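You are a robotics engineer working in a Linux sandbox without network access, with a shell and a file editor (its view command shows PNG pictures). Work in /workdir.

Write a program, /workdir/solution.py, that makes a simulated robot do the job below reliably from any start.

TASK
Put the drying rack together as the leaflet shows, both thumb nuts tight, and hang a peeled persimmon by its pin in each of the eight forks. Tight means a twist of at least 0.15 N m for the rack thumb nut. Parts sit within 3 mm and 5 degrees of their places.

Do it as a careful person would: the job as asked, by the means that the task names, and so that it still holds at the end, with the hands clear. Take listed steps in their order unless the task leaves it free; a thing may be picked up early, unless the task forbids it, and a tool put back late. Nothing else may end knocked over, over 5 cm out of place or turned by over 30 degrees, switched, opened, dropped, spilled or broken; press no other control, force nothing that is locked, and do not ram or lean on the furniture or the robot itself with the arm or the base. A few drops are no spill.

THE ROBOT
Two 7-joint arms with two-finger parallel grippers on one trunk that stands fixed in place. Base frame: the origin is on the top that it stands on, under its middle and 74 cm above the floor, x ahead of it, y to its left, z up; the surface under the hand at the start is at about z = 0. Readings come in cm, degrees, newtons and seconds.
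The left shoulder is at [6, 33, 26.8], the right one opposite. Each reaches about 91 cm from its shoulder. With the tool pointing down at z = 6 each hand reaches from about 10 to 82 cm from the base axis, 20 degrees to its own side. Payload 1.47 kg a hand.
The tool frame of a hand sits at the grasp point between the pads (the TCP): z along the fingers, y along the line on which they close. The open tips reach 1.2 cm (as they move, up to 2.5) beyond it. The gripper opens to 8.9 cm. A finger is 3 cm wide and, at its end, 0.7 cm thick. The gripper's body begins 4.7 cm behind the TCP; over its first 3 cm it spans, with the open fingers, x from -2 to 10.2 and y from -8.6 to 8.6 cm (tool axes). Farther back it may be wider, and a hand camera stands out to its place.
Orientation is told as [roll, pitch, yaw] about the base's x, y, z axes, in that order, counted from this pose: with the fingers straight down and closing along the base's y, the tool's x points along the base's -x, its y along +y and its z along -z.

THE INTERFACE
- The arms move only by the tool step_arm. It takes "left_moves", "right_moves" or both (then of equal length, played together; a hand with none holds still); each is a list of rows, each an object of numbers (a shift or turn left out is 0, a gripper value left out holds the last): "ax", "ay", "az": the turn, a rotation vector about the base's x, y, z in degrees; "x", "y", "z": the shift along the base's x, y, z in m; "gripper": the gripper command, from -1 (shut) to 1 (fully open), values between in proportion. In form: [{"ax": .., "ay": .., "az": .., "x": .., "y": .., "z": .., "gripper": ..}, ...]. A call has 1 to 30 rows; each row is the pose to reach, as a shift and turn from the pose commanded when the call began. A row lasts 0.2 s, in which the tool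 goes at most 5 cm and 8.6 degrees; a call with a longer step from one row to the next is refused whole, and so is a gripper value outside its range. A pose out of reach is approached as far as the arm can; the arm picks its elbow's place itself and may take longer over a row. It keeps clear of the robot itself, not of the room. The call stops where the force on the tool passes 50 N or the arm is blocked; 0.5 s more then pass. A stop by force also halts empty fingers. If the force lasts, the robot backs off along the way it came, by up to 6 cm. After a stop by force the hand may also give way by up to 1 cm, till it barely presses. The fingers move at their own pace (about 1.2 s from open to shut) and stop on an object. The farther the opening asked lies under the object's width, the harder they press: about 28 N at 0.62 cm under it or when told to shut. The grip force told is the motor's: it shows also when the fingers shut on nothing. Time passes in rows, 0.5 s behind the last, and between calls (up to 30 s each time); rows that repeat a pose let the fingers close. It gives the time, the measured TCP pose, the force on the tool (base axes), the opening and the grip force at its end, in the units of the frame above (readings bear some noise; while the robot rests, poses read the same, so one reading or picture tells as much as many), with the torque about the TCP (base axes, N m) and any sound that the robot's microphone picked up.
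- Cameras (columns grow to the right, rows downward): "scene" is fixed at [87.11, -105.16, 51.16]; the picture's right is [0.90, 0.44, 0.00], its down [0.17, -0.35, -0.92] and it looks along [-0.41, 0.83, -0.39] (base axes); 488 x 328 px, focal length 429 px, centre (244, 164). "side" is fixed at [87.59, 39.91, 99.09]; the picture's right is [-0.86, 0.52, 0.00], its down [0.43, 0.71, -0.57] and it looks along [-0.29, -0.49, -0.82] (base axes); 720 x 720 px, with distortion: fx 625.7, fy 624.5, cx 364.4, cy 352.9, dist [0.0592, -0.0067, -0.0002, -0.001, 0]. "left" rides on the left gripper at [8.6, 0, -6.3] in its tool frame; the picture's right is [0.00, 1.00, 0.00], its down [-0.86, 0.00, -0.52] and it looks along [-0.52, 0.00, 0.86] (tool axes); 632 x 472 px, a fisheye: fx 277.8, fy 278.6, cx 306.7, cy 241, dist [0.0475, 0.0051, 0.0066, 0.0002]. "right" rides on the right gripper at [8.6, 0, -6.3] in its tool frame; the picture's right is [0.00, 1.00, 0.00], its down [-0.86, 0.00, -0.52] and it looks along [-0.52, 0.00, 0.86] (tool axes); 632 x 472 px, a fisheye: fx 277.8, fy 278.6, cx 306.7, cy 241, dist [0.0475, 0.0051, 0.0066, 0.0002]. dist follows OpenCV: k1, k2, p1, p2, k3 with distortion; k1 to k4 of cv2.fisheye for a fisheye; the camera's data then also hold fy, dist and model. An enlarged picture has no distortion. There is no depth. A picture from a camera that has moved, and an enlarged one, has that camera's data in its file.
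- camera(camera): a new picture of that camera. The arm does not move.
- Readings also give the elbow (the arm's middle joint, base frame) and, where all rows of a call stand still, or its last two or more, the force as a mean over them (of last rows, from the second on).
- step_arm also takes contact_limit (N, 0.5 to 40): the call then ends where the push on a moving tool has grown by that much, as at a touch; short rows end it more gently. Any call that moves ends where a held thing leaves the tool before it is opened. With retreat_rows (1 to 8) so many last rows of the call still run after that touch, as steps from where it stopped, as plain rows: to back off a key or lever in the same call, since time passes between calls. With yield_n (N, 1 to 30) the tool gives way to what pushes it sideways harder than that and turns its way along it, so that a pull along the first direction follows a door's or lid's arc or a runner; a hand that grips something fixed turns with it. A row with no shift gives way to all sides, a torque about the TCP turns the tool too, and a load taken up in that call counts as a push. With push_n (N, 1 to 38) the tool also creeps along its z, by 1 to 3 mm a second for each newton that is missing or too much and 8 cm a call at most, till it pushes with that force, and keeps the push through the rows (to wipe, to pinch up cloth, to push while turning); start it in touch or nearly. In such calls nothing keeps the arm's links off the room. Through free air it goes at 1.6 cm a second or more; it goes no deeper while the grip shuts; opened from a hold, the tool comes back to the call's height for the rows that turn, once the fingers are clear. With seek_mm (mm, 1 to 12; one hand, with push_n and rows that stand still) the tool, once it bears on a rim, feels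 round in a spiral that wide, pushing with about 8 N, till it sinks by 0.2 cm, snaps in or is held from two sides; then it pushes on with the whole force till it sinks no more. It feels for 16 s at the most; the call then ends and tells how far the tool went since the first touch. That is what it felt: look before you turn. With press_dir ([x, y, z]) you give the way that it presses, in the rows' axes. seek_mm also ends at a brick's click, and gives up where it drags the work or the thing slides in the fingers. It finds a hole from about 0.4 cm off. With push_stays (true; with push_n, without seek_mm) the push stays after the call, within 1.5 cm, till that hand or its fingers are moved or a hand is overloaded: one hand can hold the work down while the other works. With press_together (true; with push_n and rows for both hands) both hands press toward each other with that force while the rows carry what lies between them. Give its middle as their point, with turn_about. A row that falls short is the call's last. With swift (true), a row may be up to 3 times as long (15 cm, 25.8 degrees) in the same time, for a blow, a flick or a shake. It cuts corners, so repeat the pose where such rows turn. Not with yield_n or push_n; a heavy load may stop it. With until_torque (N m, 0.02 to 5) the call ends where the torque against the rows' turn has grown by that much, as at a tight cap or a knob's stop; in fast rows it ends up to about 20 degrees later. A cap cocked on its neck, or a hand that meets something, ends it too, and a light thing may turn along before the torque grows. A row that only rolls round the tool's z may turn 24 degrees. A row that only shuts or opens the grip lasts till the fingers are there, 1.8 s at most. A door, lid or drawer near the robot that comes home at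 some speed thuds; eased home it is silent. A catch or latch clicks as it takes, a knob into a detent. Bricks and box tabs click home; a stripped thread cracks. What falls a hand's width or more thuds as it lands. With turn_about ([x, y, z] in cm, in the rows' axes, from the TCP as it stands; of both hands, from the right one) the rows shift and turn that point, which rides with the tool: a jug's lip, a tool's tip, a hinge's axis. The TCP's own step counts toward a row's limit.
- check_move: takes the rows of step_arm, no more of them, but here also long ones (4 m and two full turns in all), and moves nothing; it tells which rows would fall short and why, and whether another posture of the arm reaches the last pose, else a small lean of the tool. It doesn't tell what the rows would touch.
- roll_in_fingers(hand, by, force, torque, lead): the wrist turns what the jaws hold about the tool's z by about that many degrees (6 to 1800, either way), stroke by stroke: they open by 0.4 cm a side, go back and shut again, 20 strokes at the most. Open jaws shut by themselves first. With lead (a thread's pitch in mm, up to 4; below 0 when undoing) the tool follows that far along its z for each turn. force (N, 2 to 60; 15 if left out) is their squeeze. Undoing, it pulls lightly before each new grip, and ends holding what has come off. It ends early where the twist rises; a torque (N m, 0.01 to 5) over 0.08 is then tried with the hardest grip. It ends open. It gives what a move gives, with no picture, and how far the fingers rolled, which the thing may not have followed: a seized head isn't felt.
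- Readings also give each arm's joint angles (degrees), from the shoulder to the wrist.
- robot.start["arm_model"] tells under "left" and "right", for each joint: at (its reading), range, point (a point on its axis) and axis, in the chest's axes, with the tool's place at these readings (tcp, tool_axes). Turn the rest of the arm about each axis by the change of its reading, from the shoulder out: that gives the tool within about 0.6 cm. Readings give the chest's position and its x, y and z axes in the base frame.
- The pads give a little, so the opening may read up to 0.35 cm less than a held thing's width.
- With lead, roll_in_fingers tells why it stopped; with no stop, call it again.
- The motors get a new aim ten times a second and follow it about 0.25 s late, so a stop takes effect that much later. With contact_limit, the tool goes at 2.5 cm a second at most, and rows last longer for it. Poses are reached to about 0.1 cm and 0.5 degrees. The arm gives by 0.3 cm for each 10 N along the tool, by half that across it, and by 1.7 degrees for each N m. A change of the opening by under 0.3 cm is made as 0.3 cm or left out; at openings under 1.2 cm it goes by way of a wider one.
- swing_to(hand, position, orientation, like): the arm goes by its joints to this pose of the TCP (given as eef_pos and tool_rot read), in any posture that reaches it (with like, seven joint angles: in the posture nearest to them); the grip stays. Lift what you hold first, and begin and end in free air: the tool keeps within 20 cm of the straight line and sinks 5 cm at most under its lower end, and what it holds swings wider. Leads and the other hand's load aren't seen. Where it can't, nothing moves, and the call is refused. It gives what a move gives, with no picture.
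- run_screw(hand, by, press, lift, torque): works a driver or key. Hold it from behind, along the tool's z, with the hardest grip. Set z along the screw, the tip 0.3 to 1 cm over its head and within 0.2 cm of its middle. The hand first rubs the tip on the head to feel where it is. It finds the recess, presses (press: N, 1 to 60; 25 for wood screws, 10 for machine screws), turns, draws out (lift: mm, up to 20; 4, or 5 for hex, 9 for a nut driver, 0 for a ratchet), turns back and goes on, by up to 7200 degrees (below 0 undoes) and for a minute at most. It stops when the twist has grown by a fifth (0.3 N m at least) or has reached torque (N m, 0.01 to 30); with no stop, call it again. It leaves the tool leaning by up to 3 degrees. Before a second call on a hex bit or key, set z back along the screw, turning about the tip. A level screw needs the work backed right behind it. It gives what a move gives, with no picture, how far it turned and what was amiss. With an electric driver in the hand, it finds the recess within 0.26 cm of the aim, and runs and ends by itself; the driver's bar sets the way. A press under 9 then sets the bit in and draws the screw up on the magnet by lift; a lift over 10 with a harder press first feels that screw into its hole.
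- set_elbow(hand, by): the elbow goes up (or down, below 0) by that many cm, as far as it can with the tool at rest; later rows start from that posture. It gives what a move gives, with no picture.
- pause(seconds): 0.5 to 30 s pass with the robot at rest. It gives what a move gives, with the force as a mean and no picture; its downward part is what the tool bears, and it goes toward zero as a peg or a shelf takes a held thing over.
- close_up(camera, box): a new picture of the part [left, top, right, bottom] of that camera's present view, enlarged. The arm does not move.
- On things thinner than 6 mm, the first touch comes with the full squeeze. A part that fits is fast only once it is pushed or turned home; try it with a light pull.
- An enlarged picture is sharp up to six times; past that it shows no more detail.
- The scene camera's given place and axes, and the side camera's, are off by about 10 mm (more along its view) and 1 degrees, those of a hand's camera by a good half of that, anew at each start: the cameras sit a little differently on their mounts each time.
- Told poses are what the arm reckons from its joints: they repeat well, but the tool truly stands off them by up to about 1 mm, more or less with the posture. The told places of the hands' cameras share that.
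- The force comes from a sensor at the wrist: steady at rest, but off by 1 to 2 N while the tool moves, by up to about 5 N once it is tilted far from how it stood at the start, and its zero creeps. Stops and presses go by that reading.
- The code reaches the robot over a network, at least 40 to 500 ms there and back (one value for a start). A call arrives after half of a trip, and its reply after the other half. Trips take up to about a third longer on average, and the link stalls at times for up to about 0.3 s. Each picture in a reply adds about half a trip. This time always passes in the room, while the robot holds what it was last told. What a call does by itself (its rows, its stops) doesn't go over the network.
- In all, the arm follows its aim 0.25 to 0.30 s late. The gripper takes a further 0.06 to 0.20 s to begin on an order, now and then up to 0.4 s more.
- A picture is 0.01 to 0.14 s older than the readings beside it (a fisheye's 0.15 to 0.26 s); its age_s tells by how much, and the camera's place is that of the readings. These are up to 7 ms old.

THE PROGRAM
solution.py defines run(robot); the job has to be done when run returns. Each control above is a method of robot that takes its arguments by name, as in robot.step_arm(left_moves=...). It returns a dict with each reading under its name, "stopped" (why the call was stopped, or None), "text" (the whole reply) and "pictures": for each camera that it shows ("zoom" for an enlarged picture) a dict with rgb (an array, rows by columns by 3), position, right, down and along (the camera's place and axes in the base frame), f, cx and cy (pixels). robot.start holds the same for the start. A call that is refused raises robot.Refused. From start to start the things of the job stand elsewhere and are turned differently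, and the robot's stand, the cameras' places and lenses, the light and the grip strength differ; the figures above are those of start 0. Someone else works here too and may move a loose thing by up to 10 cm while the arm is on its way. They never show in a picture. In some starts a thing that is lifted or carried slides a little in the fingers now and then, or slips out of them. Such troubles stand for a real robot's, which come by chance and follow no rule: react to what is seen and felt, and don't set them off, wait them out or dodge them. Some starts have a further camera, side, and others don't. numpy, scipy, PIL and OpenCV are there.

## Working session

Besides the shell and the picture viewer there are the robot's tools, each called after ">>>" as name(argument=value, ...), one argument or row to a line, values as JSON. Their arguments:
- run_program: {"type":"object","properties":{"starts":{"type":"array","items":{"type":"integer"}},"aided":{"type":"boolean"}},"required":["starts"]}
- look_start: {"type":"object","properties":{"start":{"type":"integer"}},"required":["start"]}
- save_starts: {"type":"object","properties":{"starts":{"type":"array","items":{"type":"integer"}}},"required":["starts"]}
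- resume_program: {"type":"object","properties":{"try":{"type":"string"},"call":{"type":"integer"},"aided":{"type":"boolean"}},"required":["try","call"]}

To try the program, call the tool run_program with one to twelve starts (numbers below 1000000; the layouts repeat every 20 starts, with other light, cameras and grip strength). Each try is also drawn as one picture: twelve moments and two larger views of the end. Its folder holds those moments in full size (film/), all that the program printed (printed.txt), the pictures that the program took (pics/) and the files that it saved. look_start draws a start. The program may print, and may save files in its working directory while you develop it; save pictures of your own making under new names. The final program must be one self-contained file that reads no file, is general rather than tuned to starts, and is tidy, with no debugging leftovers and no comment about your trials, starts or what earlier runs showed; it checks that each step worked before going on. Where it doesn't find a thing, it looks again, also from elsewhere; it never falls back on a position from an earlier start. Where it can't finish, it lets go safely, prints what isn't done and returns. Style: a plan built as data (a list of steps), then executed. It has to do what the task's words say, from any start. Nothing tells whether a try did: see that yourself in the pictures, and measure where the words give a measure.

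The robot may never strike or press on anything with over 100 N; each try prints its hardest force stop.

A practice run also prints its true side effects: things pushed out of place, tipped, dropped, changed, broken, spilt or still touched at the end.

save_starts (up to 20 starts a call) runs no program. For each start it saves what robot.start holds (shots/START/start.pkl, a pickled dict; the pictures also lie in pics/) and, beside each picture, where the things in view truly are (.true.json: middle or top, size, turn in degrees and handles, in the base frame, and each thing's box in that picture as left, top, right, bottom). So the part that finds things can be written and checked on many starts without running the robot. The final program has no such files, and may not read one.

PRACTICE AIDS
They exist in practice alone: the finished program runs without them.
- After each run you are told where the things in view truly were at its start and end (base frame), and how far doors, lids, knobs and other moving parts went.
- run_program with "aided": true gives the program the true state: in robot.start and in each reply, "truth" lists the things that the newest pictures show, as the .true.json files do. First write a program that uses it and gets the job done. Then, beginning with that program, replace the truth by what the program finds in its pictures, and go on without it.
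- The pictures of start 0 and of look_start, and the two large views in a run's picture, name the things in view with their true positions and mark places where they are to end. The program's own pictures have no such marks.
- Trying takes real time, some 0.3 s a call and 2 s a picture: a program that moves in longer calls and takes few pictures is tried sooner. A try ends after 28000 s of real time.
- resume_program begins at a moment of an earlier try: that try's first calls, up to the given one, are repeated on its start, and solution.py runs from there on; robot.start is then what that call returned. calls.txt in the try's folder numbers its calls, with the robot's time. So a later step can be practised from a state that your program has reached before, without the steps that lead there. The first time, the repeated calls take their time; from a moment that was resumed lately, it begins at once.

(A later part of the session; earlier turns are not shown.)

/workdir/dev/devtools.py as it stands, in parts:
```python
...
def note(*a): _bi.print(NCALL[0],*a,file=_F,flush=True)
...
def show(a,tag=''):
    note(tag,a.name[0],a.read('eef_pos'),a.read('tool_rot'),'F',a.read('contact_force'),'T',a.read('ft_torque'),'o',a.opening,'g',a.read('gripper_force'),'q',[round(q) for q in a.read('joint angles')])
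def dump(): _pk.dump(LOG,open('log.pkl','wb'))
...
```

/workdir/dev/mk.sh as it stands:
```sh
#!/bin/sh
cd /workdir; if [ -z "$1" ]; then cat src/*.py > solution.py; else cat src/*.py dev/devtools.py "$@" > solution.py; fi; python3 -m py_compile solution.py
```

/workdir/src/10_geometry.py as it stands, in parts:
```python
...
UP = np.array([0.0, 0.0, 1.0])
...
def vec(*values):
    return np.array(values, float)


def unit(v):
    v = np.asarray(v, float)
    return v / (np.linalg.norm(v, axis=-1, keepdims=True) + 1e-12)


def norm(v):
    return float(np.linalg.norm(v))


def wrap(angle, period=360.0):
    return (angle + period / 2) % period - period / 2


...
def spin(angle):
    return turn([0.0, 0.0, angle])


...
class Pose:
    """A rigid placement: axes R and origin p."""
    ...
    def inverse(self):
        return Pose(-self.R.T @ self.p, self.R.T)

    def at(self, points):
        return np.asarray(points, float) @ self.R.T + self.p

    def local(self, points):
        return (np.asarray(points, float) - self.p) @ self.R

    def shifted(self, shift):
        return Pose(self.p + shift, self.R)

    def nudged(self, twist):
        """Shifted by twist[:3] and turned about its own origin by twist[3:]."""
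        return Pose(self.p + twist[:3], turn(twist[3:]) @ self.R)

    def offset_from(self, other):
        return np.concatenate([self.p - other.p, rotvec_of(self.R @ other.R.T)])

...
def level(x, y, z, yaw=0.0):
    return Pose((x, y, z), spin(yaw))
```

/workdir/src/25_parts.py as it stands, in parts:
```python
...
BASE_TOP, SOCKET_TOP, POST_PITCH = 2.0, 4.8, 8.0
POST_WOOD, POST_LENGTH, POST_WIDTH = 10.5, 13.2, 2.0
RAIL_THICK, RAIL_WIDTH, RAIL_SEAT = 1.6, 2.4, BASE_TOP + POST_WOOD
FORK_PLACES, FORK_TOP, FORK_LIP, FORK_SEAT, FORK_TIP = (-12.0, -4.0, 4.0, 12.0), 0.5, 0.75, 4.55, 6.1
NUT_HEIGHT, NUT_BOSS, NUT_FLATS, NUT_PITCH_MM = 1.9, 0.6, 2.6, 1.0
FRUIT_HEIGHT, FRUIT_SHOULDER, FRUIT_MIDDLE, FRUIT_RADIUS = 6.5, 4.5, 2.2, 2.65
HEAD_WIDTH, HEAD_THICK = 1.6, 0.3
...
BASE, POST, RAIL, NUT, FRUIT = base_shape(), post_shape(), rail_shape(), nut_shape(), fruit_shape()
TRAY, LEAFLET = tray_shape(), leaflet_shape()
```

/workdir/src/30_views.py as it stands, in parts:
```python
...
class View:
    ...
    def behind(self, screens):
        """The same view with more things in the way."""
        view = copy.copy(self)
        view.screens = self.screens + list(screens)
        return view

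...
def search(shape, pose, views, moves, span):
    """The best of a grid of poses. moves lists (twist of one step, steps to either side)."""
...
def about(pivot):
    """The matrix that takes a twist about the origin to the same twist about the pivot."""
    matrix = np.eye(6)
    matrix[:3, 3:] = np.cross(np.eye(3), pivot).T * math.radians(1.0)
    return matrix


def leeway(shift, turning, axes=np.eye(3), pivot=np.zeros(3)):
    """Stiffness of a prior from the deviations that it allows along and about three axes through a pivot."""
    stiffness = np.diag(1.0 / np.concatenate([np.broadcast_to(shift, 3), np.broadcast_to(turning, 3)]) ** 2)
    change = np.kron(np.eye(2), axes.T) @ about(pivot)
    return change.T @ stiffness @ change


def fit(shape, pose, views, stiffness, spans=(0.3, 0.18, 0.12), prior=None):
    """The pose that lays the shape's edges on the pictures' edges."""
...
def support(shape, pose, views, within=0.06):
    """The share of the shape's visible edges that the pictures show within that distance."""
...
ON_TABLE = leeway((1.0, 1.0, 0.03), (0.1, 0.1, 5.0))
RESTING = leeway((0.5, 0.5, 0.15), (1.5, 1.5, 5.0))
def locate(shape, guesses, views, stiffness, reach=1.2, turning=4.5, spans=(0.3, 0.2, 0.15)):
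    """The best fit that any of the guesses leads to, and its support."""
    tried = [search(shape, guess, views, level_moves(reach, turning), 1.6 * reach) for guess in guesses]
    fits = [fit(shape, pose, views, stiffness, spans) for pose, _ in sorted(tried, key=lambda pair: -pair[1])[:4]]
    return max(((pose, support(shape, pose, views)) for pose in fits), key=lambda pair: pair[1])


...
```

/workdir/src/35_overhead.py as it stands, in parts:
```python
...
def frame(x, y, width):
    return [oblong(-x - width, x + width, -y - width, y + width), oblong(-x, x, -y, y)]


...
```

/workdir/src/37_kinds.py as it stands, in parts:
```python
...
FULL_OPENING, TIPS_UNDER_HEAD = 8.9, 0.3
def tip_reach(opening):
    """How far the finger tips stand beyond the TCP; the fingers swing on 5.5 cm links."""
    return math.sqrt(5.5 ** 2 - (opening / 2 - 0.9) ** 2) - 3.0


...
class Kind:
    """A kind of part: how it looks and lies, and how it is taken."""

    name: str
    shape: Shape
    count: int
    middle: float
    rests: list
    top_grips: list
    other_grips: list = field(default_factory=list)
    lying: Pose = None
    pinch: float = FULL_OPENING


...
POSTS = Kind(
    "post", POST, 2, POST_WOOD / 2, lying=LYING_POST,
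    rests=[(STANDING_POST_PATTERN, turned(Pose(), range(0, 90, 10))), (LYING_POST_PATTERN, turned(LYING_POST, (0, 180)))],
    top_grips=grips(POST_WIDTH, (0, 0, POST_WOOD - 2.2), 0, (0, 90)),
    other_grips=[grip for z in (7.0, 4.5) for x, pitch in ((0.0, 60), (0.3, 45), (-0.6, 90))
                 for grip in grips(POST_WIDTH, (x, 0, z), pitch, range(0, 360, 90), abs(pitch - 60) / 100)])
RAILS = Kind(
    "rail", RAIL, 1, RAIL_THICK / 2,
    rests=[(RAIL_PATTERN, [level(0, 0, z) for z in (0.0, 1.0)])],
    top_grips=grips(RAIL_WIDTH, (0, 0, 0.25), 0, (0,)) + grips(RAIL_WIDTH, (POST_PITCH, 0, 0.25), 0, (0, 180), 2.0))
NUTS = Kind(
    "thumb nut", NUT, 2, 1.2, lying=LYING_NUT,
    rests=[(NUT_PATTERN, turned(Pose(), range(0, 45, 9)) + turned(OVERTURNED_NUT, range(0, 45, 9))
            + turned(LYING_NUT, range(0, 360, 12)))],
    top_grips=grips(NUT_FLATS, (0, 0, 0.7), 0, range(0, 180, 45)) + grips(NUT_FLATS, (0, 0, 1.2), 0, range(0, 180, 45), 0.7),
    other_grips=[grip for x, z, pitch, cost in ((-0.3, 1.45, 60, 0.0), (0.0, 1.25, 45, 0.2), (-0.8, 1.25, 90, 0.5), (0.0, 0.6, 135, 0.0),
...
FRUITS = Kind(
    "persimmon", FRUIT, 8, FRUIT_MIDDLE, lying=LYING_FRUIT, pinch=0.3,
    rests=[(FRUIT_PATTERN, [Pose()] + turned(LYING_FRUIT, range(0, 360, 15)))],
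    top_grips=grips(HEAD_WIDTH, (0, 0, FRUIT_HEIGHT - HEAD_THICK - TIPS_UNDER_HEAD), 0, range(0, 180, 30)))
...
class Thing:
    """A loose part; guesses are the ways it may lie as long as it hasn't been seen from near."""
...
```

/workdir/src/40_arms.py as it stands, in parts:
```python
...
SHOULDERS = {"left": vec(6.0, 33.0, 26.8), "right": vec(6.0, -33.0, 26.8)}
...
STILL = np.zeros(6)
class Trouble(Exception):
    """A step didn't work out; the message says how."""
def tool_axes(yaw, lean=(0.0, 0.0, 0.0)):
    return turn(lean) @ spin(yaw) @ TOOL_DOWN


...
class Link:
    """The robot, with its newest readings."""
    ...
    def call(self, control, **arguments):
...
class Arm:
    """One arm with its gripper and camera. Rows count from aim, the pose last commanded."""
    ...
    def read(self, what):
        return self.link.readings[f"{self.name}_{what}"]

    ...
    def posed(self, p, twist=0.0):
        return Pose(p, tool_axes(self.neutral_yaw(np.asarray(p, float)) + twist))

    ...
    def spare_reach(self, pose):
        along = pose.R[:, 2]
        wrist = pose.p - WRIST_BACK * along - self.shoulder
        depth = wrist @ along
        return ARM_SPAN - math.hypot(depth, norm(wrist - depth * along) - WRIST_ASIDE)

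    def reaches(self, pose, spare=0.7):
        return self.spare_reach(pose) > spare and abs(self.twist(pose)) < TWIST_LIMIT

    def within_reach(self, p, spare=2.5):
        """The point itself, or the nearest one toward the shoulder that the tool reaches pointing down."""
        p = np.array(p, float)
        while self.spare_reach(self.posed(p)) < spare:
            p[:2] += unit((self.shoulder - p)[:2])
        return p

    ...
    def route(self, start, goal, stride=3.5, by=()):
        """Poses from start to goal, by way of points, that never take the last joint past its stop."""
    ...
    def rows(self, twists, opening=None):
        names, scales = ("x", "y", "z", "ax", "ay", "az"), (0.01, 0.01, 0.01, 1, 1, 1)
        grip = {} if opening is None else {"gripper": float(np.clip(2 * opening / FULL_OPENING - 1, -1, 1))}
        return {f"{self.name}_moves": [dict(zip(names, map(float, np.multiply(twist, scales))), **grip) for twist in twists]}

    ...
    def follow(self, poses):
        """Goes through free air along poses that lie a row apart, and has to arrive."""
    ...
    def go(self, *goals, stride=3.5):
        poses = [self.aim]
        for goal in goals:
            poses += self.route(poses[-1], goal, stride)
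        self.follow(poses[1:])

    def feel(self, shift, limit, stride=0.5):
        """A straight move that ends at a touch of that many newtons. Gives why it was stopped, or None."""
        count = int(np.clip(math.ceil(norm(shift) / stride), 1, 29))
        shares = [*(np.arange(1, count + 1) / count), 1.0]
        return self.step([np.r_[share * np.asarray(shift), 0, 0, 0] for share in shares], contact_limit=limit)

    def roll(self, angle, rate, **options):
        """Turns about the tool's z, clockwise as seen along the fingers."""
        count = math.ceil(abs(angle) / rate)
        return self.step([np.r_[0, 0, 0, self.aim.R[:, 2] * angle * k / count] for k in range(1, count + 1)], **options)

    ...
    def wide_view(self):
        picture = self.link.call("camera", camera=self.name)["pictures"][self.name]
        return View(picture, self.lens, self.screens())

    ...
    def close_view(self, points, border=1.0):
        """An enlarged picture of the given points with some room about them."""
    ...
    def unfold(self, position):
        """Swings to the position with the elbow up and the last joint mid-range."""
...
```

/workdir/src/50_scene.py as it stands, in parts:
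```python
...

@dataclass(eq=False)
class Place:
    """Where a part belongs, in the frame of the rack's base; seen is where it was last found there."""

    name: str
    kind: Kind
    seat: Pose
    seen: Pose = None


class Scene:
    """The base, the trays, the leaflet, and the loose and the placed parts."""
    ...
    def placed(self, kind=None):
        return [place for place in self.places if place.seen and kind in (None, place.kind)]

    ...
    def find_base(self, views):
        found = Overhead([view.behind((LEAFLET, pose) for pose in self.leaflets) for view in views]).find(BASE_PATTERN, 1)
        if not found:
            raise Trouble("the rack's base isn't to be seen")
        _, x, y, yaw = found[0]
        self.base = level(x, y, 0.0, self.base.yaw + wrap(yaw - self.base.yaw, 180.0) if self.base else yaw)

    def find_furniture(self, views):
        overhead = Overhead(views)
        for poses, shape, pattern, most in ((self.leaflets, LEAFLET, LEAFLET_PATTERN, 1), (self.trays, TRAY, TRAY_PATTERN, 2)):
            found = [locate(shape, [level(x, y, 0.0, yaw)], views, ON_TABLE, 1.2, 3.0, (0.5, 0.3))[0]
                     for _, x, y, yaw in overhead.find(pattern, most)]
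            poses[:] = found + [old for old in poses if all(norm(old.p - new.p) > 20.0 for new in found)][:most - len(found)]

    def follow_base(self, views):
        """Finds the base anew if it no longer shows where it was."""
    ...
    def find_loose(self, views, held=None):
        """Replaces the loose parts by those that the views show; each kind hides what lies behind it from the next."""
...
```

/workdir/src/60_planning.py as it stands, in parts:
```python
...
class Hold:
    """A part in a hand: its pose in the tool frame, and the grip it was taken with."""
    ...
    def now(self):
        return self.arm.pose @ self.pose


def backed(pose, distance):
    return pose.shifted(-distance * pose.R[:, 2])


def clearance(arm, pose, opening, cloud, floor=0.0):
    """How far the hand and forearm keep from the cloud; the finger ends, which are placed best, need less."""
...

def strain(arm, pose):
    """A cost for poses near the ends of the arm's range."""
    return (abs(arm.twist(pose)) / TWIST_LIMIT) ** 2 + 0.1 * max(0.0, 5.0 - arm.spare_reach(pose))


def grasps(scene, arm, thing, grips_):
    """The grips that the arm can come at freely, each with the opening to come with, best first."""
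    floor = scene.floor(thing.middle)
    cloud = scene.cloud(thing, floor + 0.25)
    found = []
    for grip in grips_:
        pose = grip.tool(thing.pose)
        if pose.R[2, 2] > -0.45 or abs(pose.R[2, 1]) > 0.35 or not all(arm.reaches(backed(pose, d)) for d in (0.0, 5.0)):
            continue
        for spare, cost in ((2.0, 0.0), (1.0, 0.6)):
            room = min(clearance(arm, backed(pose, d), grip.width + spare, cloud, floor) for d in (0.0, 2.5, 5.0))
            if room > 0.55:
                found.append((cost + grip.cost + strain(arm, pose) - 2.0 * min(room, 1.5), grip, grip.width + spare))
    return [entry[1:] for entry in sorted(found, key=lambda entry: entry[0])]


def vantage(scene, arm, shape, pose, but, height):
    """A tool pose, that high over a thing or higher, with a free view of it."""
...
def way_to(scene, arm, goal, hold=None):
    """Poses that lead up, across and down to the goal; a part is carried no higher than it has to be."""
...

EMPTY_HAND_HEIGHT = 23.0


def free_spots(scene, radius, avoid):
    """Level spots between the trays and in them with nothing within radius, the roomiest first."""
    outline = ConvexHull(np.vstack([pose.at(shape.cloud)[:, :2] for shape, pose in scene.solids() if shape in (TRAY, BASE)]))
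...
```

```bash
cd /workdir; python3 - <<'E'
s=open('src/37_kinds.py').read()
s=s.replace('''    """A kind of part: how it looks and lies, and how it is taken."""

    name: str
    shape: Shape
    count: int
    middle: float
    rests: list
''','''    """A kind of part: how it looks and lies, how it is taken, and how the tool may be turned to place it."""

    name: str
    shape: Shape
    count: int
    middle: float
    period: float
    tool_yaws: tuple
    rests: list
''')
s=s.replace('"post", POST, 2, POST_WOOD / 2, ','"post", POST, 2, POST_WOOD / 2, 90, (0, 90, 180, 270), ')
s=s.replace('"rail", RAIL, 1, RAIL_THICK / 2,','"rail", RAIL, 1, RAIL_THICK / 2, 180, (0, 180),')
s=s.replace('"thumb nut", NUT, 2, 1.2, ','"thumb nut", NUT, 2, 1.2, 45, tuple(range(0, 360, 45)), ')
s=s.replace('"persimmon", FRUIT, 8, FRUIT_MIDDLE, ','"persimmon", FRUIT, 8, FRUIT_MIDDLE, 1, (90, 270), ')
open('src/37_kinds.py','w').write(s)
s=open('src/50_scene.py').read()
s=s.replace('''    """Where a part belongs, in the frame of the rack's base; seen is where it was last found there."""

    name: str
    kind: Kind
    seat: Pose
''','''    """Where a part belongs in the base's frame, the offset it is brought in from, and where it was last seen there."""

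    name: str
    kind: Kind
    seat: np.ndarray
    approach: np.ndarray
''')
open('src/50_scene.py','w').write(s)
s=open('src/40_arms.py').read()
s=s.replace('''    def feel(''','''    def could_go(self, *goals):
        """Whether the joints allow that way; nothing moves."""
        poses = [self.aim]
        for goal in goals:
            poses += self.route(poses[-1], goal)[::-1][::5][::-1]
        twists = [pose.offset_from(self.aim) for pose in poses[1:31]]
        return "every row is in reach" in self.link.call("check_move", **self.rows(twists))["text"]

    def feel(''')
open('src/40_arms.py','w').write(s)
E
cat >> src/60_planning.py <<'E'
def landings(scene, arm, kind, held, attitude, avoid):
    """Poses on free spots at which a part held that way can be set down in that attitude, best first."""
    radius = np.linalg.norm(attitude.at(kind.shape.cloud)[:, :2], axis=1).max() + 1.5
    spots = []
    for spot, room in free_spots(scene, radius, avoid):
        if all(norm(spot - other) > 3.5 for other, _ in spots):
            spots.append((spot, room))
    rolls = [0] if attitude.tilt < 1 else range(0, 360, max(kind.period, 15))
    attitudes = [a for a in (attitude @ level(0, 0, 0, roll) for roll in rolls) if workable(a @ held.inverse())]
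    options = []
    for (spot, room), rest, yaw in itertools.product(spots[:16], attitudes, range(0, 360, 30)):
        pose = level(*spot, yaw) @ rest
        tool = pose @ held.inverse()
        if arm.reaches(tool, 2.0):
            far = max(norm((spot - shoulder)[:2]) for shoulder in SHOULDERS.values())
            outward = tool.R[:, 2] @ unit((spot - arm.shoulder) * [1, 1, 0])
            options.append((strain(arm, tool) + 0.3 * max(0.0, far - 66.0) - 0.3 * min(room - radius, 4.0) - outward, pose, tool))
    for _, pose, tool in sorted(options, key=lambda option: option[0]):
        floor = scene.floor(pose.p)
        if clearance(arm, tool.shifted(0.15 * UP), 4.5, scene.cloud(None, floor + 0.25), floor) > 1.0:
            yield pose


def seats(scene, arm, place, held):
    """The ways, in the base's frame, in which the arm can seat a part held that way, best first."""
    cloud, options = scene.cloud(None, 3.0), []
    for tool_yaw in place.kind.tool_yaws:
        yaw = Pose(R=tool_axes(tool_yaw) @ held.R).yaw
        seat = level(*place.seat, round(yaw / place.kind.period) * place.kind.period)
        tool = scene.base @ seat.shifted(place.approach) @ held.inverse()
        if arm.reaches(tool) and arm.reaches(scene.base @ seat @ held.inverse()) and clearance(arm, tool, 4.0, cloud) > 1.0:
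            facing = tool.R[:, 0] @ scene.base.R @ unit(place.approach)
            options.append((strain(arm, tool) + 0.4 * facing, seat))
    return [seat for _, seat in sorted(options, key=lambda option: option[0])]


def effort(scene, arm, thing, place):
    """A cost for bringing the thing to the place with that arm."""
    there = scene.base.at(place.seat + place.approach)
    lift = place.kind.top_grips[0].tool(Pose()).p
    at_thing, at_place = (arm.spare_reach(arm.posed(p + lift)) for p in (thing.pose.p + 5.0 * UP, there))
    return (norm((thing.middle - there)[:2]) + 4.0 * max(0.0, 6.0 - min(at_thing, at_place))
            + 1000.0 * (at_thing < 0.8) + 200.0 * (at_place < 0.8) + 100.0 * max(0.0, 0.25 - thing.merit) / 0.25)


E
python3 - <<'E'
s=open('/workdir/src/60_planning.py').read()
s=s.replace('''if pose.R[2, 2] > -0.45 or abs(pose.R[2, 1]) > 0.35 or not all(''','''if not workable(pose) or not all(''')
s=s.replace('''def strain(''','''def workable(pose):
    """Whether the fingers point down enough and close about level."""
    return pose.R[2, 2] < -0.45 and abs(pose.R[2, 1]) < 0.35


def strain(''')
s=s.replace('EMPTY_HAND_HEIGHT = 23.0\n\n\n','').replace('@dataclass\nclass Hold','EMPTY_HAND_HEIGHT = 23.0\n\n\n@dataclass\nclass Hold')
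open('/workdir/src/60_planning.py','w').write(s)
E
cat > src/70_job.py <<'E'
# ------------------------------------------------------------------ the work

PECKS = sorted((0.11 * vec(i, j, 0) for i in range(-3, 4) for j in range(-3, 4)), key=norm)[:37]
TIGHT_TWIST, NUT_CATCH = 0.26, 0.55


class Job:
    """The two arms, what they know of the scene, and what they can do in it."""

    def __init__(self, robot, places):
        self.link = Link(robot)
        self.arms = [Arm(self.link, name) for name in ("right", "left")]
        self.arm = self.arms[0]
        self.scene = Scene(places)
        self.hold = None
        self.vacated = []

    # -- moving and looking

    def travel(self, arm, goal):
        """Takes the arm to the goal, with the other one out of its way."""
        if arm is not self.arm:
            self.park(self.arm)
            self.arm = arm
        arm.follow(way_to(self.scene, arm, goal, self.hold) if self.scene.trays else arm.route(arm.aim, goal))

    def park(self, arm):
        self.arm = arm
        spot = vec(43.0, 46.0 * arm.side, 35.0)
        if norm(arm.aim.p - spot) > 1.0:
            self.travel(arm, arm.posed(spot))
            if abs(arm.read("joint angles")[2]) > 25.0:
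                arm.unfold(spot)

    def sweep(self, arm, outlook=0):
        """Wide pictures of the arm's half of the table; each outlook takes them from other places."""
        x, yaw, ys = ((56.0, 180.0, (50.0, 28.0, 6.0)), (46.0, 180.0 + 50.0 * arm.side, (40.0, 18.0, -4.0)),
                      (50.0, 180.0 - 70.0 * arm.side, (36.0, 16.0, 0.0)))[outlook % 3]
        views = []
        for y in ys:
            self.travel(arm, Pose(arm.within_reach([x, y * arm.side, 32.0]), tool_axes(yaw)))
            views.append(arm.wide_view())
        return views

    def survey(self, outlook=0):
        views = [view for arm in sorted(self.arms, key=lambda arm: arm is not self.arm) for view in self.sweep(arm, outlook)]
        self.scene.follow_base(views)
        self.scene.find_furniture(views)
        self.scene.find_loose(views)

    def calibrate(self, arm):
        """Finds how the hand's camera sits on its mount, from pictures of the base."""
        views = []
        for twist, offset in ((0, (0, 0, 26)), (-115, (0, 0, 21)), (-55, (-3, 5, 27)), (55, (0, 0, 20)), (115, (-3, -5, 25))):
            self.travel(arm, arm.posed(arm.within_reach(self.scene.base.p + offset), twist))
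            views.append(arm.close_view(self.scene.base.at(BASE.points), 1.5))
        arm.lens.offset = Pose()
        self.scene.base, shown = calibrate(arm.lens, views, self.scene.base)
        if min(shown) < 0.45:
            raise Trouble(f"the {arm.name} camera's pictures of the base don't agree")

    def unfold_arms(self):
        for arm in self.arms:
            spot = vec(43.0, 40.0 * arm.side, 36.0)
            high = Pose([max(arm.aim.p[0], 36.0), arm.aim.p[1], 36.0], arm.aim.R)
            arm.slide(high.p, spot)
        for arm in self.arms:
            arm.unfold(vec(43.0, 46.0 * arm.side, 35.0))
            arm.grip(FULL_OPENING)

    def find_parts(self, outlook):
        views = [view for arm in self.arms for view in self.sweep(arm, outlook)]
        self.scene.find_base(views)
        for arm in reversed(self.arms):
            self.calibrate(arm)
        self.scene.find_furniture(views)
        self.scene.find_loose(views)

    def look_at(self, arm, shape, pose, but=None, border=1.0):
        """An enlarged picture of a thing, with what hides parts of it."""
        view = arm.close_view(pose.at(shape.points), border).behind(self.scene.screens(pose.p, but))
        view.screens = [(other, at) for other, at in view.screens if not (other is shape is BASE)]
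        return view

    # -- taking a part

    def choose(self, place):
        """The arm and the part for this place, so that the places after it are served well too."""
        things = [thing for thing in self.scene.loose if thing.kind is place.kind]
        if not things:
            raise Trouble(f"no loose {place.kind.name} is to be seen")
        later = self.scene.places[self.scene.places.index(place):]
        waiting = [other for other in later if other.kind is place.kind and not other.seen][:len(things)]
        costs = np.array([[[effort(self.scene, arm, thing, other) for arm in self.arms] for thing in things] for other in waiting])
        best = linear_sum_assignment(costs.min(2))[1][0]
        return self.arms[costs[0, best].argmin()], things[best]

    def inspect(self, arm, thing):
        """Finds from near how the thing lies. Gives the picture."""
        kind = thing.kind
        arm.grip(FULL_OPENING)
        self.travel(arm, vantage(self.scene, arm, kind.shape, thing.pose, thing, 8.0))
        view = self.look_at(arm, kind.shape, thing.pose, thing, 2.0)
        pose, shown = locate(kind.shape, [thing.pose, *thing.guesses], [view], RESTING)
        if shown < 0.42:
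            self.scene.mistaken.append((kind, thing.middle))
            raise Trouble(f"the {kind.name} isn't where it was seen")
        thing.pose = pose
        return view

    def take(self, arm, thing, grip, opening, view):
        kind = thing.kind
        tool = grip.tool(thing.pose)
        standoff = 1.2 + max(0.0, tip_reach(opening) - tool.local(thing.cloud)[:, 2].min())
        self.travel(arm, backed(tool, standoff))
        arm.grip(opening)
        near = self.look_at(arm, kind.shape, thing.pose, thing)
        thing.pose = self.settled(thing, [view, near])
        if support(kind.shape, thing.pose, [near]) < 0.35:
            raise Trouble(f"the {kind.name} has moved")
        tool = grip.tool(thing.pose)
        arm.go(backed(tool, standoff))
        if arm.feel(tool.p - arm.aim.p, 4.0, 0.4):
            raise Trouble(f"the fingers met something at the {kind.name}")
        arm.grip(max(0.0, grip.width - kind.pinch))
        self.scene.loose.remove(thing)
        held = arm.pose.inverse() @ thing.pose
        self.hold = Hold(arm, kind, grip, held.shifted([0.0, -held.at(grip.tips.p)[1], 0.0]))
        self.check_hold()
        if kind is RAILS:
            self.vacated.append(thing.cloud)
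        arm.go(arm.aim.shifted(2.0 * UP), stride=1.0)

    def settled(self, thing, views):
        """The thing's pose from several views; one that all but stands upright on its floor is taken to."""
        shape = thing.kind.shape
        pose = fit(shape, thing.pose, views, leeway(0.4, 4.0), (0.4, 0.25, 0.15))
        if pose.tilt < 3.5:
            floor = self.scene.floor(pose.p)
            prior = level(*pose.p[:2], floor if abs(pose.p[2] - floor) < 0.25 else pose.p[2], pose.yaw)
            pose = fit(shape, pose, views, ON_TABLE, (0.2, 0.12), prior)
        return pose

    def check_hold(self):
        hold = self.hold
        if hold.arm.squeeze < 2.0 or abs(hold.arm.opening - hold.grip.width) > 0.35:
            raise Trouble(f"the {hold.kind.name} isn't in the fingers")

    def look_in_hand(self):
        """Measures how the part sits in the fingers."""
        self.check_hold()
        hold, shape = self.hold, self.hold.kind.shape
        pose, axes = hold.now, hold.arm.pose.R
        view = hold.arm.close_view(pose.at(shape.points))
        pivot = pose.R @ hold.grip.tips.p
        swing = about(-pivot) @ np.r_[0, 0, 0, 1.5 * axes[:, 1]]
        moves = [(np.r_[0.1 * axes[:, 2], 0, 0, 0], 12), (swing, 8)]
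        start, _ = search(shape, pose, [view], moves, 2.4)
        stiffness = leeway((0.1, 0.05, 0.1), (0.7, 2.0, 0.7), axes, pivot)
        fits = [fit(shape, guess, [view], stiffness) for guess in (pose, start)]
        shown = [support(shape, found, [view]) for found in fits]
        if max(shown) < 0.3:
            raise Trouble(f"the {hold.kind.name} doesn't show in the fingers as it should")
        hold.pose = hold.arm.pose.inverse() @ fits[shown[1] > shown[0] + 0.03]

    def let_go(self, spare=1.6):
        """Opens the fingers and draws them back."""
        hold, self.hold = self.hold, None
        arm = hold.arm
        depth = tip_reach(hold.grip.width) - hold.pose.at(hold.kind.shape.cloud)[:, 2].min()
        arm.grip(hold.grip.width + spare)
        arm.go(backed(arm.aim, depth + 1.5), stride=1.0)

    def set_down(self, pose):
        hold = self.hold
        self.travel(hold.arm, hold.tool(pose.shifted(2.5 * UP)))
        self.look_in_hand()
        hold.arm.go(hold.tool(pose.shifted(1.0 * UP)), stride=1.0)
        hold.arm.feel(-2.0 * UP, 2.5, 0.15)
        self.let_go()
        self.scene.loose.append(Thing(hold.kind, pose))

    def rearrange(self, arm, thing, view):
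        """Stands the thing up on a free spot that both arms reach, or at least lays it there."""
        kind = thing.kind
        options = grasps(self.scene, arm, thing, kind.top_grips + kind.other_grips)
        for attitude, (grip, opening) in itertools.product([Pose()] + [kind.lying] * bool(kind.lying), options):
            held = grip.tool(Pose()).inverse()
            for pose in itertools.islice(landings(self.scene, arm, kind, held, attitude, self.vacated), 5):
                there, here = grip.tool(pose), grip.tool(thing.pose)
                if arm.could_go(backed(here, 4.0), here, here.shifted(6.0 * UP), there.shifted(6.0 * UP), there):
                    self.take(arm, thing, grip, opening, view)
                    self.set_down(pose)
                    return
        raise Trouble(f"there is no way to take the {kind.name} as it lies")

    def fetch(self, place):
        """Takes a part for the place, after standing it up or handing it on where it has to be."""
        for _ in range(5):
            if self.hold:
                return
            arm, thing = self.choose(place)
            view = self.inspect(arm, thing)
            options = [(grip, opening) for grip, opening in grasps(self.scene, arm, thing, place.kind.top_grips)
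                       if seats(self.scene, arm, place, grip.tool(Pose()).inverse())]
            if options and thing.pose.tilt < 30.0:
                self.take(arm, thing, *options[0], view)
            else:
                self.rearrange(arm, thing, view)
        raise Trouble(f"the {place.kind.name} doesn't come to lie well")

    # -- placing a part

    def present(self, place):
        """Brings a part to where it is put in from, and measures it there. Gives its seat in the base's frame."""
        self.fetch(place)
        hold = self.hold
        options = seats(self.scene, hold.arm, place, hold.pose)
        if not options:
            raise Trouble(f"the {hold.arm.name} hand doesn't reach {place.name}")
        self.travel(hold.arm, hold.tool(self.scene.base @ options[0].shifted(place.approach)))
        self.look_in_hand()
        return options[0]

    def measure(self, shape, pose, points, stiffness, but=None):
        """The pose of a thing beyond the part in hand, from a picture of some of its points."""
        hold = self.hold
        screens = [(other, at) for other, at in self.scene.screens(pose.p, but) if other is not shape]
        view = hold.arm.close_view(pose.at(points)).behind(screens + [(hold.kind.shape, hold.now)])
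        pose, shown = locate(shape, [pose], [view], stiffness, 0.6, 1.0, (0.25, 0.15, 0.1))
        if shown < 0.35:
            raise Trouble("the rack isn't where it was seen")
        return pose

    def touch(self, pose, above=0.35, below=0.9):
        """Lowers the part from over the pose till it touches. Gives the height that it got to."""
        arm, start = self.hold.arm, self.hold.tool(pose.shifted(above * UP))
        arm.go(arm.aim.shifted(max(0.0, start.p[2] - arm.aim.p[2]) * UP), start, stride=1.0)
        arm.feel(-(above + below) * UP, 3.0, 0.1)
        self.check_hold()
        return self.hold.now.p[2]

    def feel_rim(self, pose, aside):
        """The pose at the height at which the part, held a little aside, meets the rim."""
        height = self.touch(pose.shifted(aside), 1.0, 0.8)
        if height < pose.p[2] - 0.6:
            raise Trouble("the part meets nothing where it should")
        return pose.shifted((height - pose.p[2]) * UP)

    def peck(self, rim, sink, below=0.9):
        """Tries the part at spots round the rim pose; yields each at which it goes deeper by sink."""
        for offset in PECKS:
            spot = rim.shifted(self.hold.arm.aim.R @ offset * [1, 1, 0])
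            if self.touch(spot, below=below) < rim.p[2] - sink:
                yield spot
        raise Trouble(f"the {self.hold.kind.name} doesn't go in")

    def press_down(self, height):
        """Presses lightly, giving way sideways. Gives whether the part got down to that height."""
        for _ in range(3):
            before = self.hold.now.p[2]
            self.hold.arm.step([STILL] * 15, push_n=6.0, yield_n=1.0)
            self.check_hold()
            if before - self.hold.now.p[2] < 0.1 or self.hold.now.p[2] < height + 0.08:
                break
        return self.hold.now.p[2] < height + 0.2

    def leave(self, place, pose):
        place.seen = self.scene.base.inverse() @ pose
        self.let_go()

    def set_post(self, place):
        seat, scene = self.present(place), self.scene
        socket = place.seat + [[x, y, 1.5] for x in (-4, 4) for y in (-4, 4)]
        scene.base = self.measure(BASE, scene.base, socket, leeway((0.5, 0.5, 0.03), (0.1, 0.1, 0.7)))
        depth = SOCKET_TOP - BASE_TOP
        rim = self.feel_rim((scene.base @ seat).shifted(depth * UP), 0.7 * self.arm.aim.R[:, 1])
        for _ in self.peck(rim, 0.1):
            if self.press_down(rim.p[2] - depth):
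                return self.leave(place, scene.base @ seat)

    def lay_rail(self, place):
        """Tilts the rail a little, so that its holes find the studs one after the other."""
        seat, scene = self.present(place), self.scene
        scene.base = self.measure(BASE, scene.base, BASE.points, leeway((0.5, 0.5, 0.03), (0.1, 0.1, 1.5)))
        flat, depth, dip = scene.base @ seat, POST_LENGTH - POST_WOOD, 0.3
        tilted = flat.nudged(np.r_[(depth + dip) * UP, flat.R[:, 1] * math.degrees(dip / POST_PITCH)])
        rim = self.feel_rim(tilted, 0.9 * flat.R[:, 0])
        first = next(self.peck(rim, dip, 2 * dip + 0.8))
        if self.hold.now.p[2] > rim.p[2] - 3 * dip:
            first = next(self.peck(first.shifted(-2 * dip * UP), dip, 0.8))
        self.arm.go(self.hold.tool(Pose([*first.p[:2], self.hold.now.p[2]], flat.R)))
        self.arm.feel(-depth * UP, 4.0, 0.2)
        if not self.press_down(rim.p[2] - dip - depth):
            raise Trouble("the rail doesn't go down on the posts")
        self.leave(place, flat)

    def rail_pose(self, points):
        """The mounted rail, measured past the part in hand about those of its points."""
        place, = self.scene.placed(RAILS)
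        pose = self.scene.base @ place.seen
        stiffness = leeway((0.3, 0.3, 0.04), (1.0, 0.2, 1.0), pose.R)
        pose = self.measure(RAIL, pose, place.seen.local(points), stiffness, place)
        place.seen = self.scene.base.inverse() @ pose
        return pose

    def start_nut(self, place):
        seat, scene = self.present(place), self.scene
        rail = self.rail_pose(place.seat + [[x, y, 0] for x in (-5, 5) for y in (-5, 5)])
        hole = min((rail.at([x, 0.0, RAIL_THICK]) for x in (-POST_PITCH, POST_PITCH)), key=lambda p: norm(p - scene.base.at(place.seat)))
        tip = Pose(hole + (POST_LENGTH - POST_WOOD - RAIL_THICK) * UP, (scene.base @ seat).R)
        rim = self.feel_rim(tip, 0.6 * self.arm.aim.R[:, 1])
        next(self.peck(rim, 0.3))
        self.arm.go(self.hold.tool(Pose([*hole[:2], self.hold.now.p[2]], tip.R)))
        self.leave(place, tip.shifted(-NUT_CATCH * UP))

    def stroke(self, arm):
        """Turns the nut by half a turn, slowly once it bears. Gives whether it got tight."""
        start, zero = arm.aim, arm.read("ft_torque")[2]
        if not arm.roll(180.0, 22.5, until_torque=0.08):
            return False
        while (left := wrap(arm.aim.yaw - start.yaw + 90.0) + 90.0) > 1.0:
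            if abs(arm.read("ft_torque")[2] - zero) > TIGHT_TWIST:
                return True
            arm.roll(min(left, 4.0), 2.0)
        return False

    def tighten(self, place):
        arm = self.arm if self.arm.spare_reach(self.arm.posed(self.scene.base.at(place.seat) + 8.0 * UP)) > 0.8 else self.arms[0]
        self.confirm(place, arm)
        grip = min(NUTS.top_grips[:8], key=lambda grip: abs(arm.twist(grip.tool(self.scene.base @ place.seen)) - 90.0))
        home = grip.tool(self.scene.base @ place.seen)
        self.travel(arm, backed(home, 2.5))
        arm.grip(NUT_FLATS + 1.4)
        if arm.feel(home.p - arm.aim.p, 4.0, 0.4):
            raise Trouble("the fingers met something at the nut")
        for _ in range(20):
            arm.go(grip.tool(self.scene.base @ place.seen))
            arm.grip(0.0)
            if abs(arm.opening - NUT_FLATS) > 0.3:
                raise Trouble("the nut isn't between the fingers")
            start = arm.aim
            tight = self.stroke(arm)
            arm.grip(NUT_FLATS + 1.4)
            if tight:
                place.seen = Pose([*place.seen.p[:2], place.seat[2]], spin(arm.aim.yaw - start.yaw) @ place.seen.R)
                arm.go(backed(arm.aim, 3.0), stride=1.0)
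                return self.confirm(place, arm)
            arm.roll(-180.0, 22.5)
            place.seen.p[2] = max(place.seat[2], place.seen.p[2] - NUT_PITCH / 2)
        raise Trouble("the nut doesn't get tight")

    def hang(self, place):
        """Slides the pin into the fork with its head over the fork's lips, and lowers it."""
        seat, scene = self.present(place), self.scene
        rail = self.rail_pose([place.seat + [x, y, FRUIT_HEIGHT] for x in (-9, 9) for y in (-4, 2)])
        hold, arm = self.hold, self.arm
        forks = [rail.at([x, y, FORK_TOP]) for x in FORK_PLACES for y in (-FORK_SEAT, FORK_SEAT)]
        fork = min(forks, key=lambda p: norm((p - scene.base.at(place.seat))[:2]))
        outward = rail.R[:, 1] * np.sign(rail.local(fork)[1])
        hung = Pose(fork - (FRUIT_HEIGHT - HEAD_THICK) * UP, (scene.base @ seat).R)
        raised = hung.shifted(HEAD_OVER_FORK * rail.R[:, 2])
        arm.go(hold.tool(raised.shifted(4.5 * outward)), stride=1.0)
        arm.feel(-4.5 * outward, 2.5, 0.3)
        self.check_hold()
        if (hold.now.p - hung.p) @ outward > 0.4:
            arm.go(arm.aim.shifted(3.5 * outward), stride=1.0)
            raise Trouble("the pin doesn't slide into the fork")
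        arm.feel(-HEAD_OVER_FORK * UP, 1.5, 0.1)
        self.leave(place, hung)

    def confirm(self, place, arm):
        """Looks whether the part sits in its place, and notes how."""
        scene, shape = self.scene, place.kind.shape
        for height in (7.0, 12.0):
            pose = scene.base @ place.seen
            arm.grip(FULL_OPENING)
            self.travel(arm, vantage(scene, arm, shape, pose, place, height))
            view = self.look_at(arm, shape, pose, place)
            found, shown = locate(shape, [pose], [view], leeway((0.3, 0.3, 0.04), (1.5, 1.5, 5.0)), 0.8)
            if shown > 0.35 and norm(found.p - pose.p) < 0.9:
                place.seen = scene.base.inverse() @ found
                return
        place.seen = None
        raise Trouble(f"the {place.kind.name} doesn't sit in {place.name}")

    def mount(self, place, put):
        if not place.seen:
            put(self, place)
        self.confirm(place, self.arm)

    # -- when something went wrong

    def back_off(self):
        """Raises the working hand, and opens it if it holds nothing."""
        arm = self.arm
        if self.hold:
            try:
                self.check_hold()
            except Trouble:
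                self.hold = None
        if not self.hold and arm.opening < 3.0:
            arm.grip(arm.opening + 1.4)
        if arm.aim.p[2] < EMPTY_HAND_HEIGHT:
            arm.feel(4.0 * UP, 8.0)

    def put_aside(self):
        hold = self.hold
        for attitude in [Pose()] + [hold.kind.lying] * bool(hold.kind.lying):
            for pose in itertools.islice(landings(self.scene, hold.arm, hold.kind, hold.pose, attitude, self.vacated), 1):
                return self.set_down(pose)
        raise Trouble(f"there is no spot for the {hold.kind.name}")

    def recover(self, attempt):
        self.back_off()
        if self.hold and attempt % 2:
            self.put_aside()
        if not self.hold:
            self.survey(attempt // 2)


E
cat > src/80_plan.py <<'E'
# ------------------------------------------------------------------ the plan

ATTEMPTS = 8


@dataclass
class Step:
    text: str
    place: Place
    action: object


def rack_places():
    ends = list(zip(("first", "second"), (-POST_PITCH, POST_PITCH)))
    hanging = RAIL_SEAT + FORK_TOP - (FRUIT_HEIGHT - HEAD_THICK)
    return ([Place(f"the {name} socket", POSTS, vec(x, 0, BASE_TOP), 4.6 * UP) for name, x in ends]
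            + [Place("the posts", RAILS, vec(0, 0, RAIL_SEAT), 4.3 * UP)]
            + [Place(f"the {name} stud", NUTS, vec(x, 0, RAIL_SEAT + RAIL_THICK), 2.6 * UP) for name, x in ends]
            + [Place(f"fork {number} of the {name} side", FRUITS, vec(x, side * FORK_SEAT, hanging), vec(0, side * 5.5, 1.8))
               for name, side in (("first", -1), ("second", 1)) for number, x in enumerate(FORK_PLACES, 1)])


def make_plan(places):
    puts = {POSTS: Job.set_post, RAILS: Job.lay_rail, NUTS: Job.start_nut, FRUITS: Job.hang}
    plan = []
    for place in places:
        plan.append(Step(f"a {place.kind.name} at {place.name}", place, functools.partial(Job.mount, put=puts[place.kind])))
        if place.kind is NUTS:
            plan.append(Step(f"tightening the nut on {place.name}", place, Job.tighten))
    return plan


def carry_out(job, step):
    for attempt in range(ATTEMPTS):
        try:
            if attempt:
                job.recover(attempt - 1)
            step.action(job, step.place)
            return True
        except Trouble as trouble:
            print(f"{step.text}: {trouble}")
    return False


def run(robot):
    places = rack_places()
    job = Job(robot, places)
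    job.unfold_arms()
    job.find_parts(0)
    for step in make_plan(places):
        if not carry_out(job, step):
            break
    job.park(job.arm)
E
python3 - <<'E'
s=open('/workdir/src/25_parts.py').read()
s=s.replace('NUT_FLATS, NUT_PITCH_MM = 1.9, 0.6, 2.6, 1.0','NUT_FLATS, NUT_PITCH = 1.9, 0.6, 2.6, 0.1')
open('/workdir/src/25_parts.py','w').write(s)
s=open('/workdir/src/70_job.py').read()
s=s.replace('TIGHT_TWIST, NUT_CATCH = 0.26, 0.55','TIGHT_TWIST, NUT_CATCH, HEAD_OVER_FORK = 0.26, 0.52, 0.95')
s=s.replace('''            spot = vec(43.0, 40.0 * arm.side, 36.0)
            high = Pose([max(arm.aim.p[0], 36.0), arm.aim.p[1], 36.0], arm.aim.R)
            arm.slide(high.p, spot)
''','''            x, y, _ = arm.aim.p
            arm.go(Pose([max(x, 36.0), y, 36.0], arm.aim.R), Pose([43.0, 36.0 * arm.side, 36.0], arm.aim.R))
''')
open('/workdir/src/70_job.py','w').write(s)
E
cat > dev/trace.py <<'E'
def _fmt(p): return f"{p.p} y{p.yaw:.1f} t{p.tilt:.1f}"
def _wrap(obj,name,after):
    f=getattr(obj,name) if not isinstance(obj,dict) else obj[name]
    def g(*a,**k):
        r=f(*a,**k); after(r,*a,**k); return r
    if isinstance(obj,dict): obj[name]=g
    else: setattr(obj,name,g)
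_NAMES={BASE:'base',POST:'post',RAIL:'rail',NUT:'nut',FRUIT:'fruit',TRAY:'tray',LEAFLET:'leaflet'}
_QUIET=[0]; FITS=[]
def _quiet(name):
    f=getattr(Scene,name)
    def g(*a,**k):
        _QUIET[0]+=1
        try: return f(*a,**k)
        finally: _QUIET[0]-=1
    setattr(Scene,name,g)
for _n in ('find_loose','find_furniture','agrees_with'): _quiet(_n)
_wrap(globals(),'locate',lambda r,shape,guesses,views,*a,**k: _QUIET[0] or (note('locate',_NAMES.get(shape),_fmt(r[0]),f'sup {r[1]:.2f}','moved',r[0].p-guesses[0].p),FITS.append((NCALL[0],_NAMES.get(shape),r[0].p,r[0].R))))
_wrap(globals(),'calibrate',lambda r,lens,*a: (note('calib',_fmt(r[0]),np.round(r[1],2),lens.offset.offset_from(Pose())),FITS.append((NCALL[0],'lens',lens.offset.p,lens.offset.R))))
_wrap(Scene,'find_loose',lambda r,s,*a,**k: note('loose',' | '.join(f"{t.kind.name[:4]} {np.round(t.middle,1)} t{t.pose.tilt:.0f} m{t.merit:.2f}" for t in s.loose)))
_wrap(Job,'settled',lambda r,j,t,v: (note('settled',t.kind.name,_fmt(r),'sup',[round(support(t.kind.shape,r,[x]),2) for x in v]),FITS.append((NCALL[0],_NAMES[t.kind.shape],r.p,r.R))))
_wrap(Job,'take',lambda r,j,a,t,g,o,v: show(a,f'took {t.kind.name} open {o}'))
_lih=Job.look_in_hand
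def _lih2(j):
    b=j.hold.pose; _lih(j); h=j.hold; d=h.pose.offset_from(b); d[:3]=h.pose.at(h.grip.tips.p)-b.at(h.grip.tips.p)
    note('in hand',h.kind.name,'change',d,'o',h.arm.opening,'g',h.arm.squeeze); FITS.append((NCALL[0],_NAMES[h.kind.shape],h.now.p,h.now.R))
Job.look_in_hand=_lih2
_wrap(Job,'touch',lambda r,j,pose,*a,**k: note('touch',f'{r-pose.p[2]:.2f}','z',f'{r:.2f}','in base',j.scene.base.local(j.hold.now.p)[:2],'F',j.arm.force))
_wrap(Job,'press_down',lambda r,j,h: note('pressed',r,f'{j.hold.now.p[2]-h:.2f}',j.scene.base.local(j.hold.now.p)))
_wrap(Job,'stroke',lambda r,j,a: r and show(a,'tight'))
_lv=Job.leave
def _lv2(j,place,pose): show(j.arm,'leave'); note('   held at',j.scene.base.local(j.hold.now.p)-place.seat); _lv(j,place,pose)
Job.leave=_lv2
_wrap(Job,'confirm',lambda r,j,p,a: note('CONFIRMED',p.name,p.seen.p-p.seat,f't{p.seen.tilt:.1f}','time',j.link.readings['time_s']))
_TI=Trouble.__init__
def _ti(self,*a): note('TROUBLE',*a); Exception.__init__(self,*a)
Trouble.__init__=_ti
_run=run
def run(robot):
    try: _run(robot)
    except Exception: note(_tb.format_exc()); raise
    finally: note('real',round(_tm.time()-_T0),'cpu',round(_tm.process_time())); dump(); _pk.dump(FITS,open('fits.pkl','wb'))
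E
dev/mk.sh dev/trace.py
```

```text
(no output)
```

```bash
cd /workdir; python3 - <<'E'
s=open('/workdir/src/70_job.py').read()
s=s.replace('''            arm.go(Pose([max(x, 36.0), y, 36.0], arm.aim.R), Pose([43.0, 36.0 * arm.side, 36.0], arm.aim.R))
''','''            arm.slide(vec(max(x, 36.0), y, 36.0))
            arm.slide(vec(43.0, 35.0 * arm.side, 36.0))
''')
open('/workdir/src/70_job.py','w').write(s)
s=open('/workdir/src/40_arms.py').read()
s=s.replace('''    def could_go(''','''    def slide(self, p):
        """A straight move that leaves the tool's axes as they are."""
        self.follow([Pose(q, self.aim.R) for q in np.linspace(self.aim.p, p, 2 + int(norm(p - self.aim.p) / 3.5))[1:]])

    def could_go(''')
open('/workdir/src/40_arms.py','w').write(s)
E
dev/mk.sh dev/trace.py
```

```text
(no output)
```

>>> run_program(
  starts=[22],
  aided=true,
)

```text
start 22: the program ran to its end; ended at 1060 s after 558 calls; force stops 0; side effects: none; picture: runs/018_start22/film.png
truly, at the start (base frame, cm): drying rack base middle [51.8, -4.5, 2.4], turned 176.0 degrees; rack post middle [41.5, -42.5, 7.1], turned 90.0 degrees; rack post middle [41.5, -33.5, 7.1], turned 90.0 degrees; fork rail middle [52.0, 27.4, 2.3], turned -179.0 degrees; peeled persimmon middle [62.5, -46.2, 3.8], turned 90.0 degrees; peeled persimmon middle [62.5, -38.0, 3.8], turned 127.0 degrees; peeled persimmon middle [66.8, -21.9, 3.3], turned 14.0 degrees; peeled persimmon middle [53.5, -46.2, 3.8], turned -159.0 degrees; peeled persimmon middle [53.5, -38.0, 3.8], turned -122.0 degrees; peeled persimmon middle [53.5, -29.8, 3.8], turned -85.0 degrees; peeled persimmon middle [62.7, 15.5, 3.8], turned -47.0 degrees; peeled persimmon middle [54.2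, 15.4, 3.8], turned -10.0 degrees; rack thumb nut middle [47.7, 14.1, 1.5], turned -91.0 degrees; rack thumb nut middle [39.6, 12.3, 1.5], turned -151.0 degrees; drying rack leaflet middle [24.2, -6.5, 13.3], turned 92.0 degrees; fork rail tray middle [52.1, 22.4, 0.8], turned 91.0 degrees
truly, at the end (base frame, cm): drying rack base middle [51.7, -4.6, 2.4], turned 176.0 degrees; rack post middle [59.7, -5.1, 8.6], turned 83.0 degrees; rack post middle [43.8, -4.0, 8.6], turned 83.0 degrees; fork rail middle [51.8, -4.7, 13.3], turned 176.0 degrees; peeled persimmon middle [55.6, -9.5, 10.0], turned 175.0 degrees; peeled persimmon middle [56.1, -0.4, 10.0], turned 42.0 degrees; peeled persimmon middle [63.5, -9.9, 10.0], turned 102.0 degrees; peeled persimmon middle [39.6, -8.4, 10.0], turned -48.0 degrees; peeled persimmon middle [47.6, -9.0, 10.0], turned -24.0 degrees; peeled persimmon middle [40.2, 0.6, 10.0], turned 3.0 degrees; peeled persimmon middle [64.0, -1.0, 10.0], turned -138.0 degrees; peeled persimmon middle [48.1, 0.1, 10.0], turned -75.0 degrees; rack thumb nut middle [59.7, -5.1, 15.0], turned -103.0 degrees; rack thumb nut middle [43.8, -4.0, 15.0], turned 71.0 degrees; patchwork cloth middle [32.0, 48.3, 2.4], its own corners [[31.7, 49.5, 0.6], [35.0, 59.9, 0.6], [29.1, 44.7, 3.1], [35.2, 43.0, 1.4]], 15% lying open; flat bamboo basket middle [34.5, 49.5, 1.8], turned 90.0 degrees
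a thumb nut at the second stud: the thumb nut has moved
```

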